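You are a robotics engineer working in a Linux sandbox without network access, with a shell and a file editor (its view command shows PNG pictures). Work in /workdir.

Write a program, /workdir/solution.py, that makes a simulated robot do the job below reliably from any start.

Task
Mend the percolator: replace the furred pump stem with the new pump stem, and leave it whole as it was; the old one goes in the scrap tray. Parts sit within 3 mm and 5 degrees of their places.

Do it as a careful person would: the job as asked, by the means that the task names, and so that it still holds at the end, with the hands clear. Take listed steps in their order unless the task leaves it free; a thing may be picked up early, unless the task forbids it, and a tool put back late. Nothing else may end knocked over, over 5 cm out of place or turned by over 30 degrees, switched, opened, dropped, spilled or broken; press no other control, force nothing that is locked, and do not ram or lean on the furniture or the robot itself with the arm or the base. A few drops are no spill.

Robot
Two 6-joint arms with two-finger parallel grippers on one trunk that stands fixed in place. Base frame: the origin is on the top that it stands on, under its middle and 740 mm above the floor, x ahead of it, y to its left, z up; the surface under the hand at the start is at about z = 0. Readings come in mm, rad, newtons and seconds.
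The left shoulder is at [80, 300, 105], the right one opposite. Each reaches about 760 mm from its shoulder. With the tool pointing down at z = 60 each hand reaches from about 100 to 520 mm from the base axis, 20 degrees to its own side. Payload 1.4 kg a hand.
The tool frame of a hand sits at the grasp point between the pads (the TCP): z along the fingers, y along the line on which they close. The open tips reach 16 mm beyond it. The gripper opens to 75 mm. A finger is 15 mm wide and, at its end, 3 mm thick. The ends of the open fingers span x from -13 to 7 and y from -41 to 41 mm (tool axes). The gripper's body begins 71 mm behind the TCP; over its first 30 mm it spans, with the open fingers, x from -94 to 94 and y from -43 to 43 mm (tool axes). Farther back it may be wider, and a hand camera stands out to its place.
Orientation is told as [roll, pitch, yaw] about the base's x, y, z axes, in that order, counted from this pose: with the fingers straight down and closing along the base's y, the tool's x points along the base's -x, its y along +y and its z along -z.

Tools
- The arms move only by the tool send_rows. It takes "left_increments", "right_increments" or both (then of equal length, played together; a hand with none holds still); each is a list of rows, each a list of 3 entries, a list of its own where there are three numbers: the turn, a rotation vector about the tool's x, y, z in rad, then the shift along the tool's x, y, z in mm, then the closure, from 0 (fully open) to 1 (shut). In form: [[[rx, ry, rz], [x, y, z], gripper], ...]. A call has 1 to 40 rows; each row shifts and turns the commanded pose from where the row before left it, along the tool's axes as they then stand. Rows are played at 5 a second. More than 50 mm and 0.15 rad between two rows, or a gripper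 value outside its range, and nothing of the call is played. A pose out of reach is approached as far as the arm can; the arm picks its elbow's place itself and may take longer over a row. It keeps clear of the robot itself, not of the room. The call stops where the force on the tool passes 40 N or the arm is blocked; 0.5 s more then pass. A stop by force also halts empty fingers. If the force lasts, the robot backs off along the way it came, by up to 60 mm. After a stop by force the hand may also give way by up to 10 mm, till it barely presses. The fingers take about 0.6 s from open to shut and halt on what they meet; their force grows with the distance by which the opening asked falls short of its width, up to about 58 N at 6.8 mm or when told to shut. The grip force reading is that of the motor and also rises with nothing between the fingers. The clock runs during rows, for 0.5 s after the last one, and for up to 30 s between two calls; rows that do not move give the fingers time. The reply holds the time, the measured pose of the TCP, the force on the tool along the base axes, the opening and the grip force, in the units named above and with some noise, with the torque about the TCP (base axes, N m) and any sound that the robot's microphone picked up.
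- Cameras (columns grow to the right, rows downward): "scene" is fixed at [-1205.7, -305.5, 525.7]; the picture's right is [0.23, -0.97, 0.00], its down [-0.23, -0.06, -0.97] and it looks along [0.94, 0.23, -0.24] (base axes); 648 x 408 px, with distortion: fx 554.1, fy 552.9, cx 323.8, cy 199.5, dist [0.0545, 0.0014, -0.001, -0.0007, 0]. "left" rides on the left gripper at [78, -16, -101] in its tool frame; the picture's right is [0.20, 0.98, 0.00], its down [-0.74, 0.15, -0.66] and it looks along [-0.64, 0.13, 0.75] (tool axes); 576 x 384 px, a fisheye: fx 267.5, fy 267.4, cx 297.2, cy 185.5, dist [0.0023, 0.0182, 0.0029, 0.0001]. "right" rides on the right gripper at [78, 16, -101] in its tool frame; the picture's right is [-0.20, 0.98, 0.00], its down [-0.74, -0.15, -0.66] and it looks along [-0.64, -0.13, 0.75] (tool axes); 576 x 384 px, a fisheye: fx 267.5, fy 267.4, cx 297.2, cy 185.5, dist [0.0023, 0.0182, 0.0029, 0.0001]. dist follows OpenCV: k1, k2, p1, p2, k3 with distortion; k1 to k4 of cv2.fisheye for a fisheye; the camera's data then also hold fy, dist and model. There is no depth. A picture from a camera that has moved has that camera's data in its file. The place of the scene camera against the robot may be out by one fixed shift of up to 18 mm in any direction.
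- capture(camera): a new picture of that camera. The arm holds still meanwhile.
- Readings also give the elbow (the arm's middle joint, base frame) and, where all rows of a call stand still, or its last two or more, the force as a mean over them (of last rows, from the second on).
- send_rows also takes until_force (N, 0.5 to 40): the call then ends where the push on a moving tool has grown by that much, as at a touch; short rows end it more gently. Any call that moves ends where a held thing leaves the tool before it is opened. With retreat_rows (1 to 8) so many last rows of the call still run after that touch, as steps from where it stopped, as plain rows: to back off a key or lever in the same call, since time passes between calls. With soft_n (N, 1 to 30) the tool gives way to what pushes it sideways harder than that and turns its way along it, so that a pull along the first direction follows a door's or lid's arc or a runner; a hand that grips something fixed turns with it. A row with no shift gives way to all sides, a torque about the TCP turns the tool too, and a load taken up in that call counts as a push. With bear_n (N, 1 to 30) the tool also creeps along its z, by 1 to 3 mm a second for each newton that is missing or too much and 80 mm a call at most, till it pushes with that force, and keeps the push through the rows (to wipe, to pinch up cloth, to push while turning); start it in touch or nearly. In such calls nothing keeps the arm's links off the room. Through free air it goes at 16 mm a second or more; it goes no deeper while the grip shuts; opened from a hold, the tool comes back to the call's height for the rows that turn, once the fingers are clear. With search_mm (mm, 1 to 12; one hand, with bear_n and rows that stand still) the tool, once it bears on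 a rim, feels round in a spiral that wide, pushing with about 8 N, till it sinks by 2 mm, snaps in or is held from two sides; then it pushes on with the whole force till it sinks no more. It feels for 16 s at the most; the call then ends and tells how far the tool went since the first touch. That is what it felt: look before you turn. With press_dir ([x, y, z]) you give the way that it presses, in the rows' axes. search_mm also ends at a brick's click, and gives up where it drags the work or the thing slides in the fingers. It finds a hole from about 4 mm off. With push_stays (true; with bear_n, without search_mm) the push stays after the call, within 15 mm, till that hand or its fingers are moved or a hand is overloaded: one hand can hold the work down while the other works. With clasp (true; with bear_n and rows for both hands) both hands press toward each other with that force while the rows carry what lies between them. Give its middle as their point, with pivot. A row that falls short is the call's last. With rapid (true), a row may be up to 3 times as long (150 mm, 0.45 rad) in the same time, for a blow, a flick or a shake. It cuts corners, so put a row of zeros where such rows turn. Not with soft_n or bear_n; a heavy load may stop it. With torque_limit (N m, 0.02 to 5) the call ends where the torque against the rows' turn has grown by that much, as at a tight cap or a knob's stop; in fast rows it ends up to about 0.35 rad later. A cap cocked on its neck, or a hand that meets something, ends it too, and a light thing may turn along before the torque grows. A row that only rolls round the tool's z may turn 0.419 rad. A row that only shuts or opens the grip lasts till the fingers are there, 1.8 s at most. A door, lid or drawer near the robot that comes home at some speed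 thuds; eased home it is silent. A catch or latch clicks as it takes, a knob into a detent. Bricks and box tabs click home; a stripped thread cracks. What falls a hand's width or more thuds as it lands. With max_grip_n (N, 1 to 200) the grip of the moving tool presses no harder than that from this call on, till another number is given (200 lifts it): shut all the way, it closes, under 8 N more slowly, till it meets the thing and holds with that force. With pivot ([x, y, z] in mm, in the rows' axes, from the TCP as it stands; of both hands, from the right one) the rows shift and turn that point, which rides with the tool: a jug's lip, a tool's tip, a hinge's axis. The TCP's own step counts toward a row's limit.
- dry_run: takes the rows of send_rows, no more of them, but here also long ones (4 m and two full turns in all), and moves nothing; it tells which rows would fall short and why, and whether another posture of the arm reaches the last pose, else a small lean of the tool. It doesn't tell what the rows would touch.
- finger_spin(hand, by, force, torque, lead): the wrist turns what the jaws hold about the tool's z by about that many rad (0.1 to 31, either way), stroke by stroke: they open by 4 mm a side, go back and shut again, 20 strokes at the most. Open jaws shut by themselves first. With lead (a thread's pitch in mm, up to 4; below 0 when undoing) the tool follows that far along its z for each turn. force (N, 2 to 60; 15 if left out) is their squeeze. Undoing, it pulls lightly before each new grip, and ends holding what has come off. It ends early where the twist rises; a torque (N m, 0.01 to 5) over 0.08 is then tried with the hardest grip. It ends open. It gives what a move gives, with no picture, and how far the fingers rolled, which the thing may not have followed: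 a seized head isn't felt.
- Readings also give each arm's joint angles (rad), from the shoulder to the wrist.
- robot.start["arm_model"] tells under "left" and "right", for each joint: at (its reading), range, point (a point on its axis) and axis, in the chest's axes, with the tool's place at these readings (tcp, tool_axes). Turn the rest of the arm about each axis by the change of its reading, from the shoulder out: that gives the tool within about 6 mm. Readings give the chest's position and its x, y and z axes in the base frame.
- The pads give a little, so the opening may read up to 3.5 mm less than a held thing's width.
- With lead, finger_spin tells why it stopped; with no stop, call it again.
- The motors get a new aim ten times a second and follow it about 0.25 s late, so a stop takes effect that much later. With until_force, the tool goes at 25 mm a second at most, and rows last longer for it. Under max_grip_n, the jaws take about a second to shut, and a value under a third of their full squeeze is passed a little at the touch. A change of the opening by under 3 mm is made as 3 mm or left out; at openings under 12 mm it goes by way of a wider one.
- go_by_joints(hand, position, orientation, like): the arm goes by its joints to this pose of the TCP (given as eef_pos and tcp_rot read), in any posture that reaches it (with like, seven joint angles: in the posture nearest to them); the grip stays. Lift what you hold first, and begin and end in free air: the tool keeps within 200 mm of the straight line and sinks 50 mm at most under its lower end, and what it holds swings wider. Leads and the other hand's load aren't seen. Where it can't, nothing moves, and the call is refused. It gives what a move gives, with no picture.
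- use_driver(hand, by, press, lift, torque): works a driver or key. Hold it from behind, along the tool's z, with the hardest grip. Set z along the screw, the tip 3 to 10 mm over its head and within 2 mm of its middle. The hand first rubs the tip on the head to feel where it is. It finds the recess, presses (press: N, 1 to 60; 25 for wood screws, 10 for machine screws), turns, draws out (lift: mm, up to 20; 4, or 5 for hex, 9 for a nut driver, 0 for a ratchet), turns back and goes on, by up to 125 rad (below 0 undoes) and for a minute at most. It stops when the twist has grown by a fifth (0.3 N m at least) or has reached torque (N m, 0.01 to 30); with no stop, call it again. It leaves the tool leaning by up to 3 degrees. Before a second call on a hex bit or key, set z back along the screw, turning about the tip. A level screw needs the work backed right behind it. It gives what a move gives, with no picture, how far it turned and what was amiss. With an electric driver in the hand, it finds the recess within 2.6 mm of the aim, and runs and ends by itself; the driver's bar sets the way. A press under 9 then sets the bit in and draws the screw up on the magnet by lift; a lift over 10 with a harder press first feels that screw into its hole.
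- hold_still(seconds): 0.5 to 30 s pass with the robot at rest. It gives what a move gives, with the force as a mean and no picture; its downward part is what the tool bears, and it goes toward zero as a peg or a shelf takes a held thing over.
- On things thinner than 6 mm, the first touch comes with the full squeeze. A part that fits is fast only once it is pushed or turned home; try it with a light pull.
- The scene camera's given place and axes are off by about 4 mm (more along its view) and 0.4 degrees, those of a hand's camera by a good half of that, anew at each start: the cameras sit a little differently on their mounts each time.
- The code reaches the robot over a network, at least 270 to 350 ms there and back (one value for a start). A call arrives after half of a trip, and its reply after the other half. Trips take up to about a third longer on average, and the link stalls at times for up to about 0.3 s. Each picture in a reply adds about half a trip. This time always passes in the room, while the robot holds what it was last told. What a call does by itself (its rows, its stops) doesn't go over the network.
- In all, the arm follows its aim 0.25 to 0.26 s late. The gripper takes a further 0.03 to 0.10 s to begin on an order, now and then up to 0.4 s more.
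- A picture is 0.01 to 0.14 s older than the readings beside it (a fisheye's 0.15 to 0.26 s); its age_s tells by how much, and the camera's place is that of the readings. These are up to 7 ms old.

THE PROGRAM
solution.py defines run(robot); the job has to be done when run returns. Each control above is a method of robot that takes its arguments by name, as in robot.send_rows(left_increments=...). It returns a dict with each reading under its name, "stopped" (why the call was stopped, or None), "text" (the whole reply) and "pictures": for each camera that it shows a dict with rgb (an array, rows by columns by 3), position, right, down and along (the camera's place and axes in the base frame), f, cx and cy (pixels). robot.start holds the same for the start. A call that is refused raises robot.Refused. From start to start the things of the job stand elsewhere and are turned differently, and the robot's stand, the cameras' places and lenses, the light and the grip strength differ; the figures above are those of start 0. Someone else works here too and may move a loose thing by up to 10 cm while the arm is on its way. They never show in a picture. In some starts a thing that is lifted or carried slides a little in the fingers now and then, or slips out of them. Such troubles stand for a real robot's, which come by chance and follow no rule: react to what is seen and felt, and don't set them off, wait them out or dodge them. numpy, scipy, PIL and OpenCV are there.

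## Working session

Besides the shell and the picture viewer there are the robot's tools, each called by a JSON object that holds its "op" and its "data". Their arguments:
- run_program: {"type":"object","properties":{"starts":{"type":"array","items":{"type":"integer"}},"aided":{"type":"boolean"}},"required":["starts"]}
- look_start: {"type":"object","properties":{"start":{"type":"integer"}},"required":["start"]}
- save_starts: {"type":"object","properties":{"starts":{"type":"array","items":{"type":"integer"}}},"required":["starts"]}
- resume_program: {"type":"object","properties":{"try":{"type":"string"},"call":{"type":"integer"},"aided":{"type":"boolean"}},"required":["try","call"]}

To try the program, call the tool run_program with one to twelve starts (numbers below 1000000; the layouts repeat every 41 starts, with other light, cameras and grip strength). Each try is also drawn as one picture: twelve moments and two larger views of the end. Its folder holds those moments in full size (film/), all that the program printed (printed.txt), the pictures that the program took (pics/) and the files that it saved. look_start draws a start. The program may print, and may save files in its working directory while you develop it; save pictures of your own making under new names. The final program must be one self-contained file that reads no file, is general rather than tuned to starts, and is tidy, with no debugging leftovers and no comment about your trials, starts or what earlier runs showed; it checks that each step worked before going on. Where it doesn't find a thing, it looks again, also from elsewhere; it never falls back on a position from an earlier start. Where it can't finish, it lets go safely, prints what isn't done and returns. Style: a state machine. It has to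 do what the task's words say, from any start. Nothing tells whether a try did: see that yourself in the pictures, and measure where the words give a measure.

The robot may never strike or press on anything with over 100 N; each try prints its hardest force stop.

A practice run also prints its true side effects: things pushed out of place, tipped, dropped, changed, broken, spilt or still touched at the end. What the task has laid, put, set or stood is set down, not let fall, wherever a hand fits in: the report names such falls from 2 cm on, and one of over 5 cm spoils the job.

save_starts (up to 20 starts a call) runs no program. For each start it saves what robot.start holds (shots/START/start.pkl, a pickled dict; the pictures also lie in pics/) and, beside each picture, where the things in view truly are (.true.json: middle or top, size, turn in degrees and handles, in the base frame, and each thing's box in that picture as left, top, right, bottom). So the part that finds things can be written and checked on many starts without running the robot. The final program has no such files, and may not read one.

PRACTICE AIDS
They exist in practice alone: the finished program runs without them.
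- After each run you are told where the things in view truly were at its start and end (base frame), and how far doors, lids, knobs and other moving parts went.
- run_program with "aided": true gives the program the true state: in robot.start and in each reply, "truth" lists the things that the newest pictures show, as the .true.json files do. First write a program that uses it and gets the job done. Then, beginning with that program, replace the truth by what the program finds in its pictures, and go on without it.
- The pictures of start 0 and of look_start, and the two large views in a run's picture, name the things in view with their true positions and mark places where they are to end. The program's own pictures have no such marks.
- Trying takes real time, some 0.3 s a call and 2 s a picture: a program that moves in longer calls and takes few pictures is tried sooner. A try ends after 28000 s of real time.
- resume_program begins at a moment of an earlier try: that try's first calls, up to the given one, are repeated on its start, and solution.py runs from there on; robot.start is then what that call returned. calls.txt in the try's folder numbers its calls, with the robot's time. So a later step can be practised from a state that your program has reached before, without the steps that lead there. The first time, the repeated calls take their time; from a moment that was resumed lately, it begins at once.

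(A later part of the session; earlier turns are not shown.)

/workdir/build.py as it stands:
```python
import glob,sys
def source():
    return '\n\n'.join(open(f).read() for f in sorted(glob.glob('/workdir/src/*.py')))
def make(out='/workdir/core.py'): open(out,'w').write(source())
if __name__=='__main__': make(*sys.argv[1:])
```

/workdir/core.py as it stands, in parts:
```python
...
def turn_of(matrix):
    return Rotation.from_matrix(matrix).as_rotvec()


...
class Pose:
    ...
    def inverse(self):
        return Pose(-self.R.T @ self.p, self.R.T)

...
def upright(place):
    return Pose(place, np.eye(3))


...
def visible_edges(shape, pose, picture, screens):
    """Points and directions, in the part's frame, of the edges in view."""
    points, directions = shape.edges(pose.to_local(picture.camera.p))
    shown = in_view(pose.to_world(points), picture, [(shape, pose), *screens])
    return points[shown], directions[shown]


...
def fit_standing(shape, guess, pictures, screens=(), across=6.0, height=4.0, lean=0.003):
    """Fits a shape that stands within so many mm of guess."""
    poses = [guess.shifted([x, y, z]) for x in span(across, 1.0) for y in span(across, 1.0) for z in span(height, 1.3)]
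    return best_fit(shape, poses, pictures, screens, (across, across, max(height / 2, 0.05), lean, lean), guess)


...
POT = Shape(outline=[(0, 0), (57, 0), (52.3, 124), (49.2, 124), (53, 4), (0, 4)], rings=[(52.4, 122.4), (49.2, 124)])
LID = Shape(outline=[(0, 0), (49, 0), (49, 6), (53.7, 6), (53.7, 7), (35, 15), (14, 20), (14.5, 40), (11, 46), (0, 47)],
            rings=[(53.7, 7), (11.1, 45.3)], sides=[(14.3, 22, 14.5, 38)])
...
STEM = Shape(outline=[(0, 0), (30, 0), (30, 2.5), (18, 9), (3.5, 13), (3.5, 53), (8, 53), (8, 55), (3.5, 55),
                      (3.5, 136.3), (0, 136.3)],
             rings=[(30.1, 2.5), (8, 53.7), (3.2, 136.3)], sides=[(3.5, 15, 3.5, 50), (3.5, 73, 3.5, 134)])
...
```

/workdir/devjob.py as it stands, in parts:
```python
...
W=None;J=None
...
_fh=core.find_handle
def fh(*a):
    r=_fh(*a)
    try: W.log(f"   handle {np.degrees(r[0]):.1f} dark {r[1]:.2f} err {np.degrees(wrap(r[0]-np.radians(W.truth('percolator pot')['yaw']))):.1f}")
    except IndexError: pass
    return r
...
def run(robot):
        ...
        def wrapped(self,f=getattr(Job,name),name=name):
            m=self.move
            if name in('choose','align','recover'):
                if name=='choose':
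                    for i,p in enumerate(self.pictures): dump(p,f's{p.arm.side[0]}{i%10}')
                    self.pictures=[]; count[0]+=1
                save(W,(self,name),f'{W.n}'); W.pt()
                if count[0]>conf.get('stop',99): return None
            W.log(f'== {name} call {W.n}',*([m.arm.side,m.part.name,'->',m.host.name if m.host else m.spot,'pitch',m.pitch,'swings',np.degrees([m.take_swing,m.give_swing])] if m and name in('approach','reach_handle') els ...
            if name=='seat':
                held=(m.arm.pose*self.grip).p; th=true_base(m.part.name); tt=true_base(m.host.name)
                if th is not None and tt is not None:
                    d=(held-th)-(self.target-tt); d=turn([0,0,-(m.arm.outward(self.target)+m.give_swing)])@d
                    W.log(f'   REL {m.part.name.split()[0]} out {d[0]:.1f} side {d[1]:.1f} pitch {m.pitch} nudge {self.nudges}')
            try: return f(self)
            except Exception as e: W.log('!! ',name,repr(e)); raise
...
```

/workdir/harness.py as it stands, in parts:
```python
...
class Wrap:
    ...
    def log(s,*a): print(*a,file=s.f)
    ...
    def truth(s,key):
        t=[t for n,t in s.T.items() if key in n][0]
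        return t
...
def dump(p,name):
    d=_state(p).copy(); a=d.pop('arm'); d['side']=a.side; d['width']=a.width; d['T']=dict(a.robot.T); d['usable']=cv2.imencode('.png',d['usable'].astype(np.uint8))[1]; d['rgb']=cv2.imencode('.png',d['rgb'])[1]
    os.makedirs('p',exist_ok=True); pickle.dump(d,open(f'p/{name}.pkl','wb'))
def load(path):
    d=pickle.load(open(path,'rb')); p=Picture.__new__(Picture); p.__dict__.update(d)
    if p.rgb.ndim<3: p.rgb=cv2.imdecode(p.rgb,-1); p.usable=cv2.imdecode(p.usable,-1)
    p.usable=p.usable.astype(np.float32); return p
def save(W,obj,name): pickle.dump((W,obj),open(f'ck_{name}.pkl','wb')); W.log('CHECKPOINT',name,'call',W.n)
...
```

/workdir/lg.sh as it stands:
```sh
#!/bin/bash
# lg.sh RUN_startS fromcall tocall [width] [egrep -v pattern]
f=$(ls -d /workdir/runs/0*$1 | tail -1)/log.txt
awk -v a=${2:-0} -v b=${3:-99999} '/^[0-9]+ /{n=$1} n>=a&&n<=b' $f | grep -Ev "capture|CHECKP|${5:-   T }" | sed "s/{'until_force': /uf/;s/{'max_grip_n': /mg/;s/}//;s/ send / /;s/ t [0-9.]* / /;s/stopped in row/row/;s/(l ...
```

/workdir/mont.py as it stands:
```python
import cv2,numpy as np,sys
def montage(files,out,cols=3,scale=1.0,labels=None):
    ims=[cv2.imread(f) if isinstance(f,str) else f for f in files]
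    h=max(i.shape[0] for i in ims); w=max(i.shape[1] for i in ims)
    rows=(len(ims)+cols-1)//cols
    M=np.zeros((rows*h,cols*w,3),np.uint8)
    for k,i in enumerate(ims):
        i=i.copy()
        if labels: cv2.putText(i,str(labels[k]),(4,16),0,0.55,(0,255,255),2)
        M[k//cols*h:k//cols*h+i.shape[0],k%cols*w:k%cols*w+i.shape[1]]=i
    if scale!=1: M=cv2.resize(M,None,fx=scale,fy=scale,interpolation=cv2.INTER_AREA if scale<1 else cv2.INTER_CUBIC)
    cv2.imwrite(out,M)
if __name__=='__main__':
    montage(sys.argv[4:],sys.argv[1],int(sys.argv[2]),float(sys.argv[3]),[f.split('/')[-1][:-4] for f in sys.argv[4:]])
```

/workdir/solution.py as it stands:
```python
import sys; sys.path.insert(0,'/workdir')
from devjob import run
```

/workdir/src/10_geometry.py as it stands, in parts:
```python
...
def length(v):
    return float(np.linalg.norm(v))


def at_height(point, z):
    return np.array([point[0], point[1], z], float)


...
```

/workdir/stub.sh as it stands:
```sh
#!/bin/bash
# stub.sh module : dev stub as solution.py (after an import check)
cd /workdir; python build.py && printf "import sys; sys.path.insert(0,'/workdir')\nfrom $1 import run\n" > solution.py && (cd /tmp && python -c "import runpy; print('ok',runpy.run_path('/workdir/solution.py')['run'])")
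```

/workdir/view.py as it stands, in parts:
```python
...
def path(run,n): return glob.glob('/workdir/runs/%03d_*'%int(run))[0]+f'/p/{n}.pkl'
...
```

```bash
cd /workdir && ./lg.sh 25_start16 1 400 200 "   T |^[0-9]+ send . [0-9]+  t.*[0-9]$" | grep -A60 "furred stem ->" | head -48; grep "   T " runs/025_start11/log.txt | sed -n 4,12p | sed 's/newstem[^|]*| //; s/percolid[^|]*| //; s/scraptray[^|]*| //; s/spreaplat[^|]*| //'
```

```text
== approach call 109 left furred stem -> [202.4 -52.4   0. ] pitch 35 swings [0. 0.]
   search_s POT [345.7 183.3  -4.1] lean [0. 0.] q 0.93 err [-1.3  1.1 -4.1] tilt 0
== grasp call 111
   fit_stan POT [345.2 182.9  -3.6] lean [1.  0.1] q 0.93 err [-1.8  0.7 -3.6] tilt 0
   fit_stan STEM [343.1 183.5   0.4] lean [0.9 0.2] q 0.69 err [-3.9  1.5 -3.6] tilt 0
115 l 8 uf5 [339.3,177.7,138.1] F [0.9,0.0,0.7] w 29.9 0.2
116 l 4 mg35 [339.0,176.9,137.6] F [-0.1,0.3,-0.1] w 5.8 34.7
== lift call 116
117 l 22 uf8 [339.4,178.6,268.8] F [0.2,-0.6,-1.2] w 5.8 34.5
   fit_held STEM [347.8 183.5 131.5] lean [-0.6 -0.1] q 0.85 err [ 1.8  2.5 -4.5] tilt 1
== set_down call 118
   fit_held STEM [203.  -52.3  44.1] lean [ 0.3 -0.1] q 0.88 err [ 2.   1.7 -0.9] tilt 2
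122 l 10 uf4 [189.0,-62.9,138.6] F [0.8,-0.3,-0.6] w 5.8 34.8 row 7 TOUCH
   feel short 12.6
== release call 122
== check call 124
   search_s STEM [200.9 -48.8   0.2] lean [0. 0.] q 0.86 err [-1.1  3.2  0.2] tilt 0
== choose call 126
== approach call 126 right new stem -> [ 99.7 -78.    0. ] pitch 30 swings [0. 0.]
   search_s STEM [155.2 145.9  -3.4] lean [0. 0.] q 0.85 err [-1.8  0.9 -3.4] tilt 0
== grasp call 130
   fit_stan STEM [154.3 144.7  -3.6] lean [ 0.3 -0.3] q 0.81 err [-2.7 -0.3 -3.6] tilt 0
134 r 8 uf5 [141.8,152.7,131.0] F [0.5,1.2,0.1] w 29.9 0.0
139 r 4 mg35 [143.9,152.9,131.3] F [-1.1,-0.8,0.2] w 5.8 34.7
== lift call 139
140 r 6 uf8 [143.8,153.1,166.0] F [-0.1,-0.9,-0.8] w 5.8 35.1
   fit_held STEM [154.2 144.   33.5] lean [-0.2 -0.6] q 0.88 err [-0.8 -1.  -1.5] tilt 1
== set_down call 141
   fit_held STEM [ 99.9 -78.6  45.9] lean [0.3 0.1] q 0.91 err [-1.1 -1.6 -1.1] tilt 1
145 r 10 uf4 [89.2,-68.6,129.0] F [0.6,0.8,-0.2] w 5.8 35.4 row 7 TOUCH
   feel short 12.8
== release call 145
== check call 147
   search_s STEM [199.9 -56.4  -2.8] lean [0. 0.] q 0.85 err [-2.1 -4.4 -2.8] tilt 0
== choose call 149
== approach call 149 right spring -> new stem pitch 35 swings [15.  0.]
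!!  approach Trouble("the spring isn't to be seen")
== recover call 150
== choose call 150
== approach call 150 right spring -> new stem pitch 35 swings [15.  0.]
!!  approach Trouble("the spring isn't to be seen")
== recover call 150
== choose call 150
== approach call 150 right spring -> new stem pitch 35 swings [15.  0.]
!!  approach Trouble("the spring isn't to be seen")
== recover call 150
== choose call 150
== approach call 150 right spring -> new stem pitch 35 swings [15.  0.]
   T percopot [306.0, 161.0] [0.0, 125.0] t0 | furrestem [301.0, 167.0] [4.0, 141.0] t0 | grounbask [252.0, 633.0] [0.0, 41.0] t0 | baskespri [301.0, 168.0] [59.0, 75.0] t0
   T percopot [306.0, 161.0] [0.0, 125.0] t0 | furrestem [301.0, 167.0] [4.0, 141.0] t0 | grounbask [378.0, 323.0] [0.0, 41.0] t0 | baskespri [301.0, 168.0] [59.0, 75.0] t0
   T percopot [306.0, 161.0] [0.0, 125.0] t0 | furrestem [301.0, 167.0] [4.0, 141.0] t0 | grounbask [141.0, -7.0] [0.0, 40.0] t0 | baskespri [301.0, 168.0] [59.0, 75.0] t0
   T percopot [306.0, 161.0] [0.0, 125.0] t0 | furrestem [301.0, 167.0] [4.0, 141.0] t0 | grounbask [141.0, -7.0] [0.0, 40.0] t0 | baskespri [301.0, 168.0] [59.0, 75.0] t0
   T percopot [306.0, 161.0] [0.0, 125.0] t0 | furrestem [301.0, 167.0] [4.0, 141.0] t0 | grounbask [141.0, -7.0] [0.0, 40.0] t0 | baskespri [301.0, 168.0] [59.0, 75.0] t0
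   T percopot [306.0, 161.0] [0.0, 125.0] t0 | furrestem [301.0, 167.0] [4.0, 141.0] t0 | grounbask [141.0, -7.0] [0.0, 40.0] t0 | baskespri [301.0, 168.0] [59.0, 75.0] t0
   T percopot [306.0, 161.0] [0.0, 125.0] t0 | furrestem [301.0, 167.0] [4.0, 141.0] t0 | grounbask [141.0, -7.0] [0.0, 40.0] t0 | baskespri [301.0, 168.0] [59.0, 75.0] t0
   T percopot [306.0, 161.0] [0.0, 125.0] t0 | furrestem [301.0, 167.0] [4.0, 141.0] t0 | grounbask [141.0, -7.0] [0.0, 40.0] t0 | baskespri [301.0, 168.0] [59.0, 75.0] t0
   T percopot [306.0, 161.0] [0.0, 125.0] t0 | furrestem [301.0, 167.0] [4.0, 141.0] t0 | grounbask [141.0, -7.0] [0.0, 40.0] t0 | baskespri [301.0, 168.0] [59.0, 75.0] t0
```

```bash
cd /workdir && python vf.py 25_start11 3 2 220 92:raw 98:raw 100:raw
```

```text
(no output)
```

View /workdir/v/m.png

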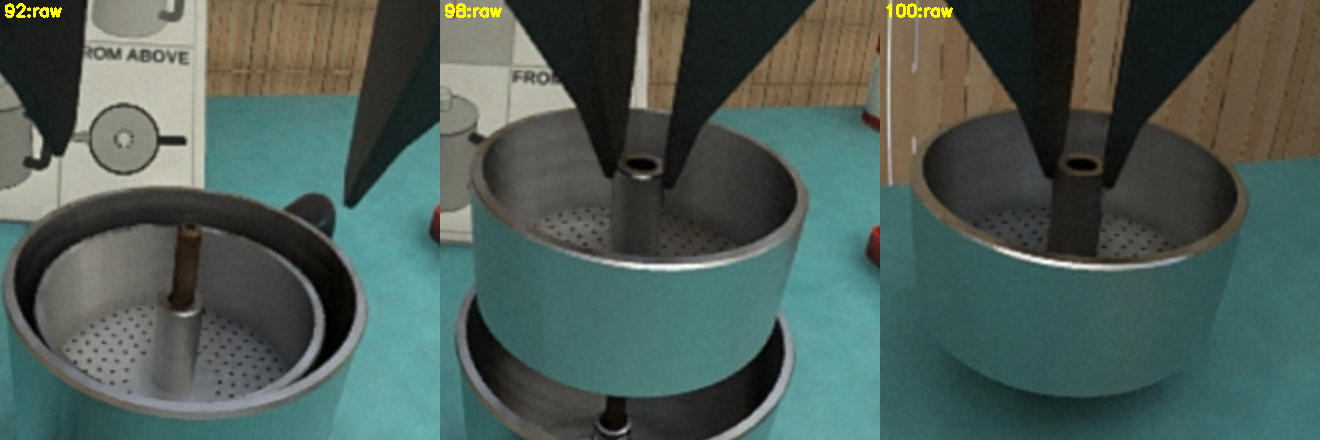

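```bash
cd /workdir && ls runs/025_start15 runs/025_start15/p | head -60 | tr '\n' ' '; sed -n 75,200p src/20_pictures.py; cat t_search.py
```

```text
runs/025_start15: calls.txt ck_110.pkl film film.png fits.pkl log.txt p pics printed.txt solution.py  runs/025_start15/p: 101.pkl 103.pkl 105.pkl 107.pkl 109.pkl 25.pkl 27.pkl 29.pkl 31.pkl 33.pkl 35.pkl 37.pkl 39.pkl 41.pkl 43.pkl 46.pkl 48.pkl 50.pkl 52.pkl 54.pkl 57.pkl 59.pkl 61.pkl 63.pkl 65.pkl 68.pkl 70.pkl 72.pkl 74.pkl 76.pkl 79.pkl 81.pkl 83.pkl 85.pkl 87.pkl 90.pkl 92.pkl 94.pkl 96.pkl 98.pkl 
def sample(image, pixels):
    """Bilinear values of an image at pixels; zero outside it."""
    flat = pixels.reshape(-1, 2)
    grid = np.zeros((-(-len(flat) // 1024) * 1024, 2), np.float32)
    grid[:len(flat)] = flat
    values = cv2.remap(image, grid.reshape(-1, 1024, 2), None, cv2.INTER_LINEAR)
    return values.reshape(len(grid), -1)[:len(flat)].reshape(pixels.shape[:-1] + image.shape[2:])


def robust_fit(residuals, x, prior, spread, scale, rounds):
    """Gauss-Newton with Cauchy weights on the rows of residuals(x) and a normal prior on x."""
    x, spread = np.array(x, float), np.asarray(spread, float)
    for _ in range(rounds):
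        now = residuals(x)
        weights = 1 / np.sqrt(1 + np.sum(now * now, axis=1, keepdims=True) / scale ** 2) / scale
        steps = np.diag(np.minimum(spread, 1.0) * 1e-3)
        jacobian = np.stack([((residuals(x + step) - now) * weights).ravel() * s / step.sum()
                             for step, s in zip(steps, spread)], axis=1)
        normal = jacobian.T @ jacobian + np.eye(len(x))
        x -= spread * np.linalg.solve(normal, jacobian.T @ (now * weights).ravel() + (x - prior) / spread)
    return x


def find_fingertips(pictures):
    """Pixels of the two open fingertips, from pictures that differ in all but the hand."""
    first = pictures[0]
    light = np.percentile([p.rgb.max(axis=2) / np.median(p.rgb.max(axis=2)) for p in pictures], 60, axis=0)
    tips = []
    for corner in FINGERTIP_CORNERS:
        left, top = np.round(first.project(first.tool.to_world(corner))).astype(int) - 20
        patch = cv2.resize(light[top:top + 45, left:left + 41], None, fx=6, fy=6, interpolation=cv2.INTER_CUBIC)
        dark = patch < (np.percentile(patch, 4) + np.percentile(patch, 60)) / 2
        _, labels, stats, _ = cv2.connectedComponentsWithStats(dark.astype(np.uint8))
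        rows, cols = np.nonzero(labels == 1 + np.argmax(stats[1:, cv2.CC_STAT_AREA]))
        tip = np.array([cols[rows < rows.min() + 9].mean(), rows.min()])
        tips.append((tip + 0.5) / 6 - 0.5 + [left, top])
    return np.array(tips)


def track_features(pictures):
    """Picture numbers, track numbers and camera rays of features that several pictures share."""
    sift, matcher = cv2.SIFT_create(1500, contrastThreshold=0.02, enable_precise_upscale=True), cv2.BFMatcher()
    rays, marks = [], []
    for picture in pictures:
        grey = cv2.normalize(cv2.cvtColor(picture.rgb, cv2.COLOR_RGB2GRAY), None, 0, 255, cv2.NORM_MINMAX)
        points, described = sift.detectAndCompute(
            grey, cv2.erode(picture.usable.astype(np.uint8), np.ones((13, 13), np.uint8)))
        rays.append(picture.local_rays(np.array([k.pt for k in points]).reshape(-1, 2)))
        marks.append(described)
    first = np.cumsum([0] + [len(r) for r in rays])
    links = [np.zeros((0, 2), int)]
    for i, j in itertools.combinations(range(len(pictures)), 2):
        if min(len(rays[i]), len(rays[j])) < 20 or pictures[i].camera.R[:, 2] @ pictures[j].camera.R[:, 2] < 0.6:
            continue
        pairs = np.array([(a.queryIdx, a.trainIdx) for a, b in matcher.knnMatch(marks[i], marks[j], k=2)
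                          if a.distance < 0.72 * b.distance], int).reshape(-1, 2)
        a, b = rays[i][pairs[:, 0]], rays[j][pairs[:, 1]]
        if len(pairs) < 15:
            continue
        _, good = cv2.findEssentialMat(a[:, :2] / a[:, 2:], b[:, :2] / b[:, 2:], np.eye(3), cv2.RANSAC, 0.999, 0.003)
        if good is not None and good.sum() >= 12:
            links.append(pairs[good.ravel() > 0] + [first[i], first[j]])
    links = np.concatenate(links)
    _, track = connected_components(coo_matrix((np.ones(len(links)), links.T), shape=(first[-1],) * 2), directed=False)
    view = np.repeat(np.arange(len(pictures)), np.diff(first))
    seen = np.zeros((track.max() + 1, len(pictures)), int)
    np.add.at(seen, (track, view), 1)
    keep = ((seen.sum(axis=1) >= 2) & (seen.max(axis=1) == 1))[track]
    return view[keep], np.unique(track[keep], return_inverse=True)[1], np.concatenate(rays)[keep]


def triangulate(origins, rays, track):
    across = np.eye(3) - rays[:, :, None] * rays[:, None]
    member = coo_matrix((np.ones(len(track)), (track, np.arange(len(track))))).tocsr()
    matrices = (member @ across.reshape(-1, 9)).reshape(-1, 3, 3) + 1e-9 * np.eye(3)
    return np.linalg.solve(matrices, (member @ (across @ origins[:, :, None])[:, :, 0])[:, :, None])[:, :, 0]


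def calibrate(chain, read_mount, pictures, features):
    """Sets the chain's joint offsets from the pictures' features.

    Returns the camera's true mount and the features' median error in pixels.
    """
    view, track, rays = features
    if len(view) < 100:
        return read_mount, np.inf
    tips = find_fingertips(pictures)
    q = np.array([p.q for p in pictures])
    chain.offsets = np.zeros(6)
    sagged = q + chain.slack(q)
    residue = [p.read_pose * read_mount.inverse() * chain.pose(p.q).inverse() for p in pictures]
    residue_p, residue_R = np.array([r.p for r in residue]), np.array([r.R for r in residue])

    def mount_of(x):
        return Pose(read_mount.p + x[9:12], turn(x[6:9]) @ read_mount.R)

    def residuals(x):
        mount = mount_of(x)
        p, R, _, _ = chain.frames(sagged + x[:6])
        places = (residue_R @ (p + R @ mount.p)[:, :, None])[:, :, 0] + residue_p
        world_rays = ((residue_R @ R @ mount.R)[view] @ rays[:, :, None])[:, :, 0]
        sight = unit(triangulate(places[view], world_rays, track)[track] - places[view])
        return np.cross(sight, world_rays) * pictures[0].focus[0]

    def tip_residuals(m):
        return pictures[0].project_local(mount_of(np.r_[np.zeros(6), m]).to_local(FINGERTIP_CORNERS)) - tips

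    mount_error = robust_fit(tip_residuals, np.zeros(6), 0, [0.004] * 3 + [2.0] * 3, 4.0, 3)
    mount_error = robust_fit(tip_residuals, mount_error, 0, [0.004] * 3 + [2.0] * 3, 0.7, 4)
    offsets = np.zeros(6)
    spread = np.radians([0.3, 0.5, 0.5, 3, 3, 3]) * np.sqrt(200 / len(view))
    for scale in (6.0, 2.0, 0.8):
        offsets = robust_fit(lambda o: residuals(np.r_[o, mount_error]), offsets, 0, spread, scale, 5)
    x = np.r_[offsets, mount_error]
    chain.offsets = x[:6]
    chain.shift = chain.tool.p - chain.pose(chain.zero + chain.offsets).p
    return mount_of(x), float(np.median(np.linalg.norm(residuals(x), axis=1)))
import sys,time
from harness import *
from mont import montage
def pics(d):
    P=[load(f'{d}/p/s{s}{i}.pkl') for s in 'lr' for i in range(10)]
    for p in P: p.arm=sys.intern(p.side)
    T={}
    for p in P[10:]+P[:10]: T.update(p.T)
    return P,T
O=[]
for d in sys.argv[1:]:
    P,T=pics(d); t0=time.time()
    lid,q=search_standing(LID,119,np.array([300,0,0]),450,P); t1=time.time()
    pot=upright(at_height(lid.p,0)); scr=[(POT,pot),(LID,lid)]
    st,qs=search_standing(STEM,0,np.array([300,0,0]),450,P,scr); t2=time.time()
    h,qh=find_handle(pot,P,np.radians(np.arange(0,360,2.)))
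    tr,qt=find_tray(np.array([300,0,0]),450,P,scr); t3=time.time()
    C=Chart(np.array([200,0,0]),750,8.); B=bare_table(C,P,scr+[(STEM,st)]); t4=time.time()
    cl=np.concatenate([feature_cloud(Q,track_features(Q)) for Q in(P[:10],P[10:])])
    print(d[5:],'lid',lid.p[:2]-T['percolator lid']['centre'][:2],'%.1f %.2f'%(lid.p[2],q),'stem',st.p[:2]-T['new pump stem']['centre'][:2],'%.1f %.2f'%(st.p[2],qs),'handle %.1f %.2f'%(np.degrees(wrap(h-np.radians(T['percolator pot']['yaw']))),qh),
      'tray',tr.p[:2]-T['scrap tray']['centre'][:2],'%.0f %.2f'%((np.degrees(bearing(tr.R[:,0]))-T['scrap tray']['yaw']+90)%180-90,qt),np.diff([t0,t1,t2,t3,t4]))
    im=cv2.resize(np.dstack([B*90+40]*3).astype(np.uint8)[::-1,::-1],None,fx=3,fy=3,interpolation=cv2.INTER_NEAREST)
    def px(p): return (int((C.points[-1,-1,1]-p[1])/8*3+1),int((C.points[-1,-1,0]-p[0])/8*3+1))
    for p in cl:
        if p[2]>15 and p[2]<450: cv2.circle(im,px(p),1,(0,int(min(255,p[2])),255),-1)
    for p,r in((lid.p,58),(st.p,30),((80,300),40),((80,-300),40),((0,0),50)): cv2.circle(im,px(p),int(r*3/8),(255,255,0))
    for n in('percolator leaflet','scrap tray','coffee can'):
        t=T[n];a=np.radians(t['yaw']);c=np.array(t['centre']);u,v=heading(a)*t['size'][0]/2,heading(a+np.pi/2)*t['size'][1]/2
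        cv2.polylines(im,[np.array([px(c+u+v),px(c+u-v),px(c-u-v),px(c-u+v)])],True,(0,255,0))
    O.append(im)
montage(O,'v/m.png',3,1,sys.argv[1:])
```

```bash
cd /workdir && ls runs/025_start15/pics | head -8; cat harness.py; python vf.py 25_start15 4 0.55 0 25:raw 29:raw 33:raw 37:raw 46:raw 50:raw 52:raw 54:raw 57:raw 61:raw 63:raw 65:raw
```

```text
000_left.json
000_left.png
000_right.json
000_right.png
000_scene.json
000_scene.png
003_left.json
003_left.png
"""dev only: logging wrapper, picture dumps, checkpoints"""
import pickle,copyreg,os,time,numpy as np,json
import core
from core import *
np.set_printoptions(suppress=True,linewidth=200,precision=1)
def _state(self):
    return {k:v for k,v in self.__dict__.items() if k not in('tones','slopes','hues','edges')}
Picture.__getstate__=_state
class Wrap:
    def __init__(s,robot): s.bind(robot); s.n=0; s.last=0; s.T={}; s.t=0; s.upd(robot.start)
    def bind(s,robot): s.r=robot; s.start=robot.start; s.Refused=robot.Refused; s.f=open('log.txt','a',buffering=1)
    def __getstate__(s): return {'n':s.n,'T':s.T,'t':s.t,'last':s.last}
    def __setstate__(s,d): s.__dict__.update(d)
    def log(s,*a): print(*a,file=s.f)
    def upd(s,r):
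        for t in r.get('truth') or []: s.T[t['name']]=t
    def truth(s,key):
        t=[t for n,t in s.T.items() if key in n][0]
        return t
    def base(s,key):
        t=s.truth(key); return np.array([t['centre'][0],t['centre'][1],t['foot_top_z'][0]])
    def pt(s):
        s.log('   T',' | '.join('%s %s %s t%s'%(n.split()[0][:5]+n.split()[-1][:4],t['centre'][:2],t['foot_top_z'],t['tilt']) for n,t in s.T.items() if 'centre' in t and not any(k in n for k in('leaflet','can'))))
    def call(s,name,**kw):
        r=getattr(s.r,name)(**kw); s.n+=1; s.upd(r)
        if name in('capture',): s.log(s.n,'capture',kw['camera']); return r
        if name=='dry_run': s.log(s.n,'dry',r['text'][:300].replace('\n',' / ')); return r
        extra=[l for l in r['text'].split('\n') if not l.startswith(('left_','right_','chest','time_s','stops so far','left joints','right joints'))]
        s.t=r['time_s']
        for h in('left','right'):
            if h+'_increments' in kw or kw.get('hand')==h:
                s.log(s.n,name[:4],h[0],len(kw.get(h+'_increments',[])),{k:v for k,v in kw.items() if 'incr' not in k} or '','t',r['time_s'],r[h+'_eef_pos'],'F',r[h+'_contact_force'],'w',r[h+'_width'],r[h+'_grip_force'],*[e.replace('the force on the tool changed by as much as was asked; the commanded pose now lies on the row\'s line, as far along as the tool got','TOUCH')[:200] for e in extra])
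        return r
    def __getattr__(s,name):
        if name in('send_rows','capture','dry_run','hold_still','go_by_joints'): return lambda **kw: s.call(name,**kw)
def dump(p,name):
    d=_state(p).copy(); a=d.pop('arm'); d['side']=a.side; d['width']=a.width; d['T']=dict(a.robot.T); d['usable']=cv2.imencode('.png',d['usable'].astype(np.uint8))[1]; d['rgb']=cv2.imencode('.png',d['rgb'])[1]
    os.makedirs('p',exist_ok=True); pickle.dump(d,open(f'p/{name}.pkl','wb'))
def load(path):
    d=pickle.load(open(path,'rb')); p=Picture.__new__(Picture); p.__dict__.update(d)
    if p.rgb.ndim<3: p.rgb=cv2.imdecode(p.rgb,-1); p.usable=cv2.imdecode(p.usable,-1)
    p.usable=p.usable.astype(np.float32); return p
def save(W,obj,name): pickle.dump((W,obj),open(f'ck_{name}.pkl','wb')); W.log('CHECKPOINT',name,'call',W.n)
def restore(robot,path):
    W,obj=pickle.load(open(path,'rb')); W.bind(robot); return W,obj
```

View /workdir/v/m.png

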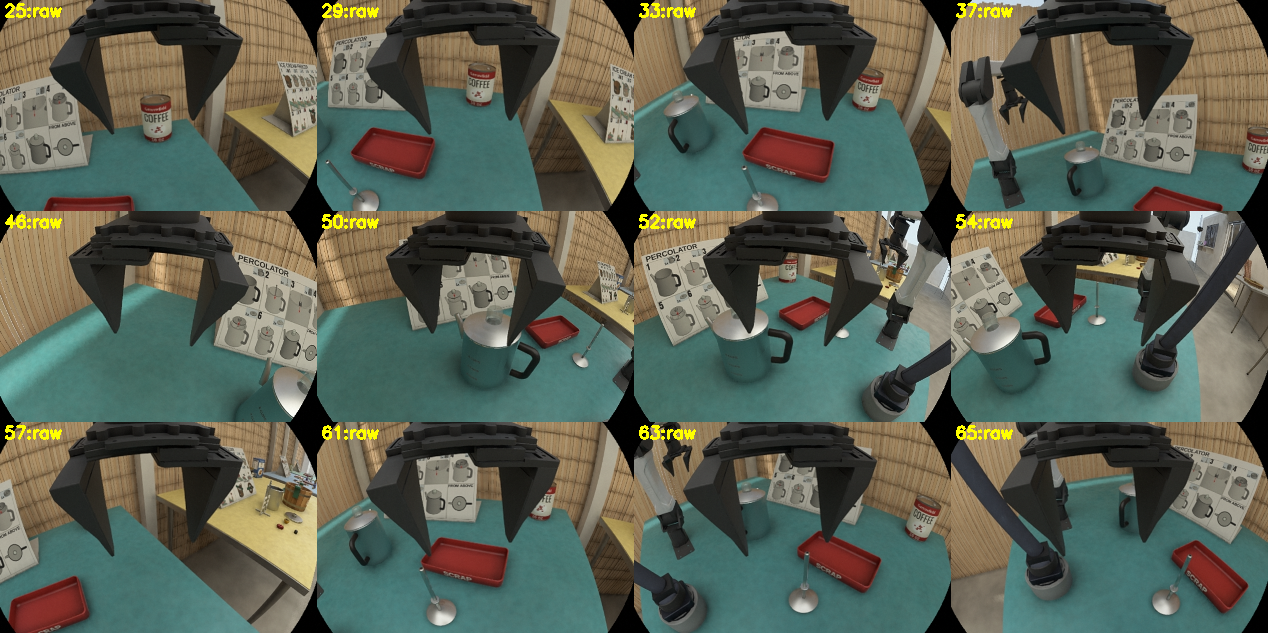

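```bash
cd /workdir && cat > t_15.py <<'E'
from harness import *
import glob,sys
d=sys.argv[1]
W,(J,st)=pickle.load(open(sorted(glob.glob(d+'/ck_*.pkl'))[0],'rb'))
for a in J.arms: print(a.side,np.degrees(a.chain.offsets),a.chain.shift,(a.read_mount.inverse()*a.mount).p,np.degrees(turn_of((a.read_mount.inverse()*a.mount).R)))
t=W.truth('percolator lid'); lid=upright(np.array([*t['centre'][:2],119.]))
t=W.truth('new pump'); stem=upright(np.array([*t['centre'][:2],0.]))
for n in sys.argv[2:]:
    p=load(f'{d}/p/{n}.pkl'); o=f'{n} {p.side}'
    for sh,g in((LID,lid),(STEM,stem)):
        k=len(visible_edges(sh,g,p,[])[0])
        if k>30:
            pose,q=fit_standing(sh,g,[p],(),across=15,height=8); o+=f' | {k} {pose.p-g.p} {q:.2f}'
        else: o+=' | -'
    print(o)
E
python t_15.py runs/025_start15 46 48 50 52 54 57 59 61 63 65; grep -n "send" runs/025_start15/log.txt | head -24 | cut -c1-150
```

```text
left [ 0.  -0.7 -0.5  0.2  2.2  3.4] [-0.6 -3.7 -5.8] [ 0.9 -1.3 -0.9] [ 0.  0. -0.]
right [-0.   0.1  0.1 -2.   0.4 -1.8] [-8.1  2.4  2. ] [-0.2 -1.8 -0.2] [ 0.1 -0.   0. ]
46 left | 35 [ 4.9  5.4 -8.2] 0.73 | -
48 left | 104 [  8.5   2.5 -12.3] 0.80 | -
50 left | 77 [ 10.8   2.7 -14.5] 0.76 | 150 [ 12.6   1.1 -14.4] 0.83
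52 left | 61 [  9.2   4.3 -11. ] 0.76 | -
54 left | 104 [ 11.3   3.9 -11.7] 0.79 | 117 [ 13.5   4.3 -12.9] 0.76
57 right | - | -
59 right | - | 110 [-1.1  1.6 -2.6] 0.85
61 right | 73 [-2.  -8.3  2.2] 0.61 | 140 [-1.3  0.7 -1.9] 0.79
63 right | - | 142 [-0.6 -0.  -1.4] 0.75
65 right | - | 146 [ 0.5  0.8 -1.8] 0.85
2:1 send l 7  t 2.1 [332.4, 299.9, 231.5] F [-0.3, 0.9, -0.3] w 74.9 0.0
3:2 send l 1  t 3.1 [332.4, 299.8, 231.6] F [0.8, -0.1, 0.0] w 74.9 0.0
5:4 send l 8  t 6.0 [229.0, 442.7, 212.0] F [0.3, 0.4, -0.8] w 74.9 0.0
7:6 send l 10  t 9.4 [258.3, 334.6, 206.8] F [0.6, -0.1, 0.7] w 74.9 0.1
9:8 send l 8  t 12.3 [305.0, 210.9, 263.3] F [-0.6, -0.7, -1.4] w 74.9 0.1
11:10 send l 10  t 15.7 [234.2, 199.2, 207.2] F [0.3, -0.3, 0.2] w 74.9 0.0
13:12 send l 12  t 19.4 [251.9, 109.7, 237.3] F [0.0, 0.3, -1.5] w 74.9 0.0
15:14 send l 8  t 22.4 [175.7, 135.3, 282.8] F [0.5, 0.4, 0.9] w 74.9 0.0
17:16 send l 6  t 25.1 [156.9, 134.7, 207.3] F [-0.3, 0.0, 0.2] w 74.9 0.1
19:18 send l 9  t 28.1 [75.0, 120.5, 206.8] F [-0.1, -0.4, -0.9] w 74.9 0.0
21:20 send l 9  t 31.2 [290.7, 139.8, 226.6] F [-1.2, 0.2, -1.3] w 74.9 0.1
23:22 send l 19  t 37.7 [175.0, 493.0, 222.5] F [0.4, 0.1, 0.5] w 74.9 0.0
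24:23 send r 7  t 40.0 [333.4, -299.2, 232.5] F [0.3, -1.1, 1.2] w 74.9 0.1
25:24 send r 1  t 41.0 [333.4, -299.4, 232.5] F [0.4, 1.3, -0.1] w 74.9 0.0
27:26 send r 8  t 44.0 [230.4, -441.9, 212.7] F [-0.4, 0.4, -0.3] w 74.9 0.2
29:28 send r 10  t 47.4 [257.5, -333.4, 207.2] F [0.7, 0.3, 0.2] w 74.9 0.1
31:30 send r 8  t 50.3 [306.4, -211.5, 262.3] F [-0.6, -0.8, -0.9] w 74.9 0.0
33:32 send r 10  t 53.8 [234.7, -200.1, 207.2] F [-0.5, -0.5, -0.8] w 74.9 0.0
35:34 send r 12  t 57.6 [252.2, -109.6, 237.4] F [-1.0, -0.5, -1.4] w 74.9 0.1
37:36 send r 8  t 60.6 [176.7, -135.6, 282.4] F [-0.3, -0.7, 0.4] w 74.9 0.0
39:38 send r 6  t 63.3 [156.0, -134.3, 207.6] F [-1.0, 0.6, 0.2] w 74.9 0.0
41:40 send r 9  t 66.7 [75.2, -120.4, 206.7] F [0.0, 0.4, 0.0] w 74.9 0.1
43:42 send r 9  t 70.0 [289.6, -139.1, 228.9] F [-1.1, 0.1, -1.9] w 74.9 0.1
45:44 send r 19  t 76.6 [174.9, -485.1, 219.0] F [0.6, -0.6, 0.0] w 74.9 0.0
```

```bash
cd /workdir && sed -n '/^class Chain/,$p' src/10_geometry.py; cat exp5.py; cat > t_off.py <<'E'
from harness import *
import glob,sys
for d in sys.argv[1:]:
    W,(J,st)=pickle.load(open(sorted(glob.glob(d+'/ck_*.pkl'),key=lambda f:int(f.split('_')[-1][:-4]))[0],'rb'))
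    t=W.truth('percolator lid'); lid=upright(np.array([*t['centre'][:2],119.]))
    t=W.truth('new pump'); stem=upright(np.array([*t['centre'][:2],0.]))
    for a in J.arms:
        E=[]
        for f in glob.glob(f'{d}/p/s{a.side[0]}*.pkl'):
            p=load(f)
            for sh,g in((LID,lid),(STEM,stem)):
                if len(visible_edges(sh,g,p,[(POT,upright(at_height(lid.p,0)))]*(sh is STEM))[0])>(70 if sh is LID else 100) and length(p.camera.p-g.p)<420:
                    pose,q=fit_standing(sh,g,[p],(),across=9,height=8)
                    if q>.6:E.append(pose.p-g.p)
        if E: print(d[5:],a.side[0],np.degrees(a.chain.offsets),a.chain.shift,len(E),'err',np.median(E,axis=0))
E
python t_off.py runs/02[345]_*
```

```text
class Chain:
    """Kinematics of one arm, and how its true joint angles differ from the motors' readings."""

    JOINTS = [0, 1, 3, 4, 5, 6]
    SAG = np.radians([0, 0.05, 0.09, 0.4, 0.65, 0])  # rad for each N m of the links' weight

    def __init__(self, model, chest):
        self.zero = np.array(model["at"])[self.JOINTS]
        self.limits = np.array(model["range"])[self.JOINTS]
        self.points = chest.to_world(np.array(model["point"])[self.JOINTS])
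        self.axes = unit(np.array(model["axis"])[self.JOINTS]) @ chest.R.T
        self.tool = chest * Pose(model["tcp"], orthonormal(np.transpose(model["tool_axes"])))
        self.base = at_height(self.points[0], 0)
        self.offsets, self.shift = np.zeros(6), np.zeros(3)

    def frames(self, q):
        """Tool place and axes, and the joints' points and axes, for each row of joint angles."""
        q = np.atleast_2d(q)
        turns = turn((q - self.zero)[:, :, None] * self.axes)
        R, shift = np.tile(np.eye(3), (len(q), 1, 1)), np.zeros((len(q), 3))
        points, axes = np.empty((2, len(q), 6, 3))
        for j in range(6):
            points[:, j], axes[:, j] = R @ self.points[j] + shift, R @ self.axes[j]
            R = R @ turns[:, j]
            shift = points[:, j] - R @ self.points[j]
        return R @ self.tool.p + shift, R @ self.tool.R, points, axes

    def pose(self, q):
        p, R, _, _ = self.frames(q)
        return Pose(p[0], R[0])

    def slack(self, q):
        """True less read joint angles."""
        tcp, _, points, axes = self.frames(q)
        weights = [(1, 1.2, (points[:, 1] + points[:, 2]) / 2), (2, 0.9, (points[:, 2] + points[:, 3]) / 2),
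                   (3, 0.7, points[:, 3]), (5, 0.7, (points[:, 5] + tcp) / 2)]
        torque = np.zeros((len(tcp), 6))
        for last, mass, centre in weights:
            moments = np.cross(centre[:, None] - points, [0, 0, -0.0098 * mass])
            torque[:, :last + 1] += np.sum(moments * axes, axis=2)[:, :last + 1]
        return self.offsets + self.SAG * torque

    def true_pose(self, read_pose, q):
        """Where the tool truly is at these readings."""
        return (read_pose * self.pose(q).inverse() * self.pose(q + self.slack(q)[0])).shifted(self.shift)

    def solve(self, poses):
        """Read joint angles that truly give these poses, and their least distance to a joint's end."""
        p, R = np.array([t.p for t in poses]) - self.shift, np.array([t.R for t in poses])
        q = np.tile([0, 0.4, 1.3, 1.0, 1.57, 0.0], (len(p), 1))
        q[:, 0] = self.zero[0] + self.axes[0, 2] * (
            np.arctan2(p[:, 1] - self.base[1], p[:, 0] - self.base[0]) - bearing(self.tool.p - self.base))
        for _ in range(30):
            tcp, axes_now, points, axes = self.frames(q)
            error = np.hstack([(p - tcp) / 200, turn_of(R @ axes_now.transpose(0, 2, 1))])
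            if np.abs(error).max() < 1e-5:
                break
            jacobian = np.concatenate([np.cross(axes, tcp[:, None] - points) / 200, axes], axis=2)
            step = np.linalg.solve(jacobian @ jacobian.transpose(0, 2, 1) + 1e-3 * np.eye(6),
                                   jacobian @ error[:, :, None])[:, :, 0]
            step /= np.maximum(1, np.abs(step).max(axis=1, keepdims=True) / 0.5)
            q = np.clip(q + step, self.limits[:, 0] - 0.2, self.limits[:, 1] + 0.2)
        read = q - self.slack(q - self.offsets)
        both = np.stack([q, read])
        room = np.minimum(both - self.limits[:, 0], self.limits[:, 1] - both).min(axis=(0, 2))
        room = np.minimum(room, (read[:, 2] - 0.45) / 2)
        return read, np.where(np.abs(error).max(axis=1) < 2e-3, room, -1.0)
from harness import *
import re
SURVEY=[(0,270,230,25,0,0),(-40,220,210,15,0,0),(-10,200,205,15,0,-25),(20,260,260,35,-25,20),(30,200,205,15,0,0),(45,270,235,25,25,-25),
        (55,200,280,40,0,0),(60,190,205,15,0,25),(85,180,205,15,0,0),(35,280,225,22,0,0)]
def survey(a):
    a.move(Pose(at_height(a.pose.p,165)-[25,0,0],pointing(0,15)),Pose(a.spot(0,270,230),pointing(0,25)))
    P=[]
    for ang,r,z,pitch,sw,roll in SURVEY:
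        p=a.spot(ang,r,z); a.move(Pose(p,pointing(a.outward(p)+a.inward*np.radians(sw),pitch,a.inward*roll)),step=35); P.append(a.look())
    F=track_features(P); a.mount,e=calibrate(a.chain,a.read_mount,P,F)
    a.robot.log('cal',a.side,e,len(F[0]),np.degrees(a.chain.offsets),a.chain.shift,a.mount.p-a.read_mount.p)
    for i,p in enumerate(P): a.locate(p); dump(p,f's{a.side[0]}{i}')
    a.aim=a.pose
    a.move(*[Pose(a.spot(g,220,220),pointing(a.outward(a.spot(g,220,220)),22)) for g in (20,0,-20,-40,-60)],step=35)
def run(robot):
    W=Wrap(robot); L,R=Arm(W,'left'),Arm(W,'right')
    survey(R); survey(L); save(W,(L,R),'cal'); W.pt()
023_start0 l [-0.   0.4  0.2  1.  -0.1 -3.9] [ 4.5 -2.7  1.8] 10 err [-0.8  0.3 -4.6]
023_start0 r [ 0.  -0.2  0.  -1.2  0.9  2.9] [-4.7  0.5  0.2] 4 err [-0.1  5.1 -4.5]
023_start6 l [-0.  -0.2 -0.1  3.3 -0.7  1.4] [13.3  3.  -4.5] 7 err [-2.8  3.2 -2.8]
023_start6 r [-0.   0.2 -0.1  1.3 -0.9 -0.6] [ 5.2 -2.1 -0.4] 5 err [-0.1 -0.7 -4.6]
023_start8 l [ 0.  -0.1  0.2  0.8 -4.5  0.6] [ 4.1 13.6 -1.5] 4 err [-9.6  5.9 -1.3]
023_start8 r [-0.  -0.2  0.3  0.1 -0.6 -1.2] [ 1.4 -0.8 -0.3] 9 err [-2.2 -2.8  0.5]
024_start13 l [-0.  -0.2 -0.7  0.2 -1.4  4. ] [-2.1  7.1 -3.5] 3 err [-4.4  3.   0.8]
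024_start13 r [-0.   0.2 -0.5  0.5 -1.7 -0.6] [ 0.2 -4.6 -1. ] 2 err [ 1.4 -5.3 -2.5]
024_start2 l [-0.  -0.1  0.2  2.  -0.8  0.9] [ 9.2  2.9 -1.8] 7 err [-1.5  2.  -0.6]
024_start2 r [-0.   0.1 -0.   3.5  0.9  0.5] [14.7  2.2 -2.5] 6 err [ 2.1 -1.6  0.1]
024_start22 l [-0.   0.4 -0.5  2.3  0.6 -5. ] [ 7.4 -5.7 -1.4] 7 err [-0.8 -1.5  0.4]
024_start22 r [ 0.  -0.3 -0.   0.8 -1.   2.4] [ 3.6 -4.9 -2.5] 4 err [-3.5 -4.4 -0.2]
024_start26 l [-0.   0.6 -0.1  3.8  0.6 -0.3] [15.5 -2.1 -0.4] 7 err [ 1.  -1.9 -5.2]
024_start26 r [ 0.  -0.  -0.3  0.8  0.1 -0.6] [ 2.   0.7 -2.1] 2 err [-0.4  0.4 -6.8]
024_start3 l [-0.  -0.7 -0.2  0.3 -0.   0.3] [ 1.1  0.2 -4.5] 6 err [-0.5  2.6 -4.3]
024_start3 r [-0.   0.1  0.5 -1.9  1.8  0.4] [-6.   4.8  3.9] 6 err [ 2.3  0.1 -6.9]
024_start30 l [-0.  -0.6 -0.1  4.1  0.3 -0.6] [16.9 -1.5 -7.2] 6 err [ 0.6  2.5 -3.4]
024_start30 r [ 0.   0.2  0.1  3.9  1.2 -2.1] [16.5  5.1 -2.4] 7 err [ 1.  -1.1 -1.5]
025_start1 l [ 0.   0.2 -0.3  0.8  1.7  0.1] [ 2.3 -4.9 -0.5] 8 err [ 2.3 -0.3 -5. ]
025_start1 r [ 0.   0.   0.5  4.5 -1.3 -0.5] [20.7 -3.4 -2.5] 5 err [-0.8  2.2 -5.1]
025_start10 l [ 0.  -0.1  0.2 -0.8  2.1  2.3] [-2.5 -4.3  0.9] 7 err [ 0.8  0.8 -3.2]
025_start10 r [ 0.  -0.1 -0.1  1.2 -1.5 -3.9] [ 4.8 -1.4 -1.7] 1 err [ 1.2 -0.9 -3.4]
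025_start11 l [-0.   0.4  0.3  3.1 -1.3 -0.2] [13.8  3.5  0.6] 9 err [-1.   0.5 -1.6]
025_start11 r [-0.   0.2 -0.3  2.4 -0.8 -0.1] [ 9.  -2.1 -1.6] 7 err [ 0.5 -0.1 -7.7]
025_start12 l [ 0.   0.4 -0.1 -1.2  0.4 -2.7] [-5.5 -3.2  2.9] 7 err [-0.2  0.4 -1.5]
025_start12 r [-0.  -0.1 -0.2 -0.2  0.9 -4.6] [-1.7  6.1 -0.8] 6 err [ 1.   0.4 -4.4]
025_start14 l [ 0.  -0.1  0.  -1.4 -0.7 -1.8] [-5.7  0.9  0.8] 11 err [-1.1  1.3 -1.7]
025_start14 r [ 0.   0.2  0.7 -3.8 -3.1 -2. ] [-13.4  -7.5   6.4] 5 err [-5.1  0.5 -1.6]
025_start16 l [-0.   0.3 -0.3  4.  -0.1 -0.6] [15.5 -0.4 -3.5] 8 err [ 1.3  1.5 -4.8]
025_start17 l [-0.   0.9 -0.2  1.1  3.5 -2. ] [  3.6 -11.6   3. ] 10 err [ 1.3 -3.6  0.2]
025_start17 r [-0.   0.2  0.3 -1.1  1.  -0.8] [-3.2  3.6  2.9] 6 err [-1.1  1.8 -1.6]
025_start4 l [-0.  -0.3 -0.2 -2.9 -0.8  1.5] [-12.9   3.4  -0.9] 10 err [-2.   1.7 -3.6]
025_start4 r [ 0.   0.   0.2  1.8 -2.2 -0. ] [ 8.3 -6.3 -0.7] 10 err [-5.3 -1.8 -4.4]
025_start5 l [-0.   0.2 -0.2  0.  -0.4 -0.1] [-0.6  1.   0.2] 9 err [-0.2  1.6 -6.5]
025_start5 r [-0.   0.4  0.3  1.  -0.3 -3.2] [5.  1.5 2.5] 1 err [-4.8  2.3 -3.8]
025_start7 l [-0.   0.1 -0.1  1.6  1.5 -0.4] [ 6.3 -4.6 -1.3] 8 err [-1.  -1.3  0.1]
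025_start7 r [-0.   0.3  0.   1.4  1.1  1.8] [5.6 1.9 0.7] 5 err [ 0.9  1.5 -1.8]
025_start9 l [ 0.   0.5  0.   2.2 -0.9  2.9] [9.  4.7 0.8] 7 err [-0.2  0.5  0. ]
025_start9 r [ 0.   0.   0.3  2.8 -1.5  2. ] [12.8 -5.9 -1.3] 8 err [-1.1  0.2 -3.5]
```

```bash
cd /workdir && python - <<'E'
s=open('/workdir/devjob.py').read()
s=s.replace("""            if name in('choose','align','recover'):
                if name=='choose':
                    for i,p in enumerate(self.pictures): dump(p,f's{p.arm.side[0]}{i%10}')
""","""            if name=='locate' and not os.path.exists('p/sl0.pkl'):
                for a in self.arms:
                    for i,p in enumerate([p for p in self.pictures if p.arm is a][:10]): dump(p,f's{a.side[0]}{i}')
                P=self.pictures; self.pictures=[]; save(W,(self,name),f'{W.n}'); self.pictures=P
                if conf.get('stop',99)<0: return None
            if name in('choose','align','recover'):
                if name=='choose':
""")
s=s.replace("def fh(*a):","""_cal=core.calibrate
def cal(chain,m,P,F):
    r=_cal(chain,m,P,F); W.log('   cal',len(F[0]),'%.2f'%r[1],np.degrees(chain.offsets),chain.shift); return r
core.calibrate=cal
def fh(*a):""")
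open('/workdir/devjob.py','w').write(s)
E
echo '{"stop":-1}' > conf.json; ./stub.sh devjob
```

```text
ok <function run at 0x7ff5c5bb56c0>
```

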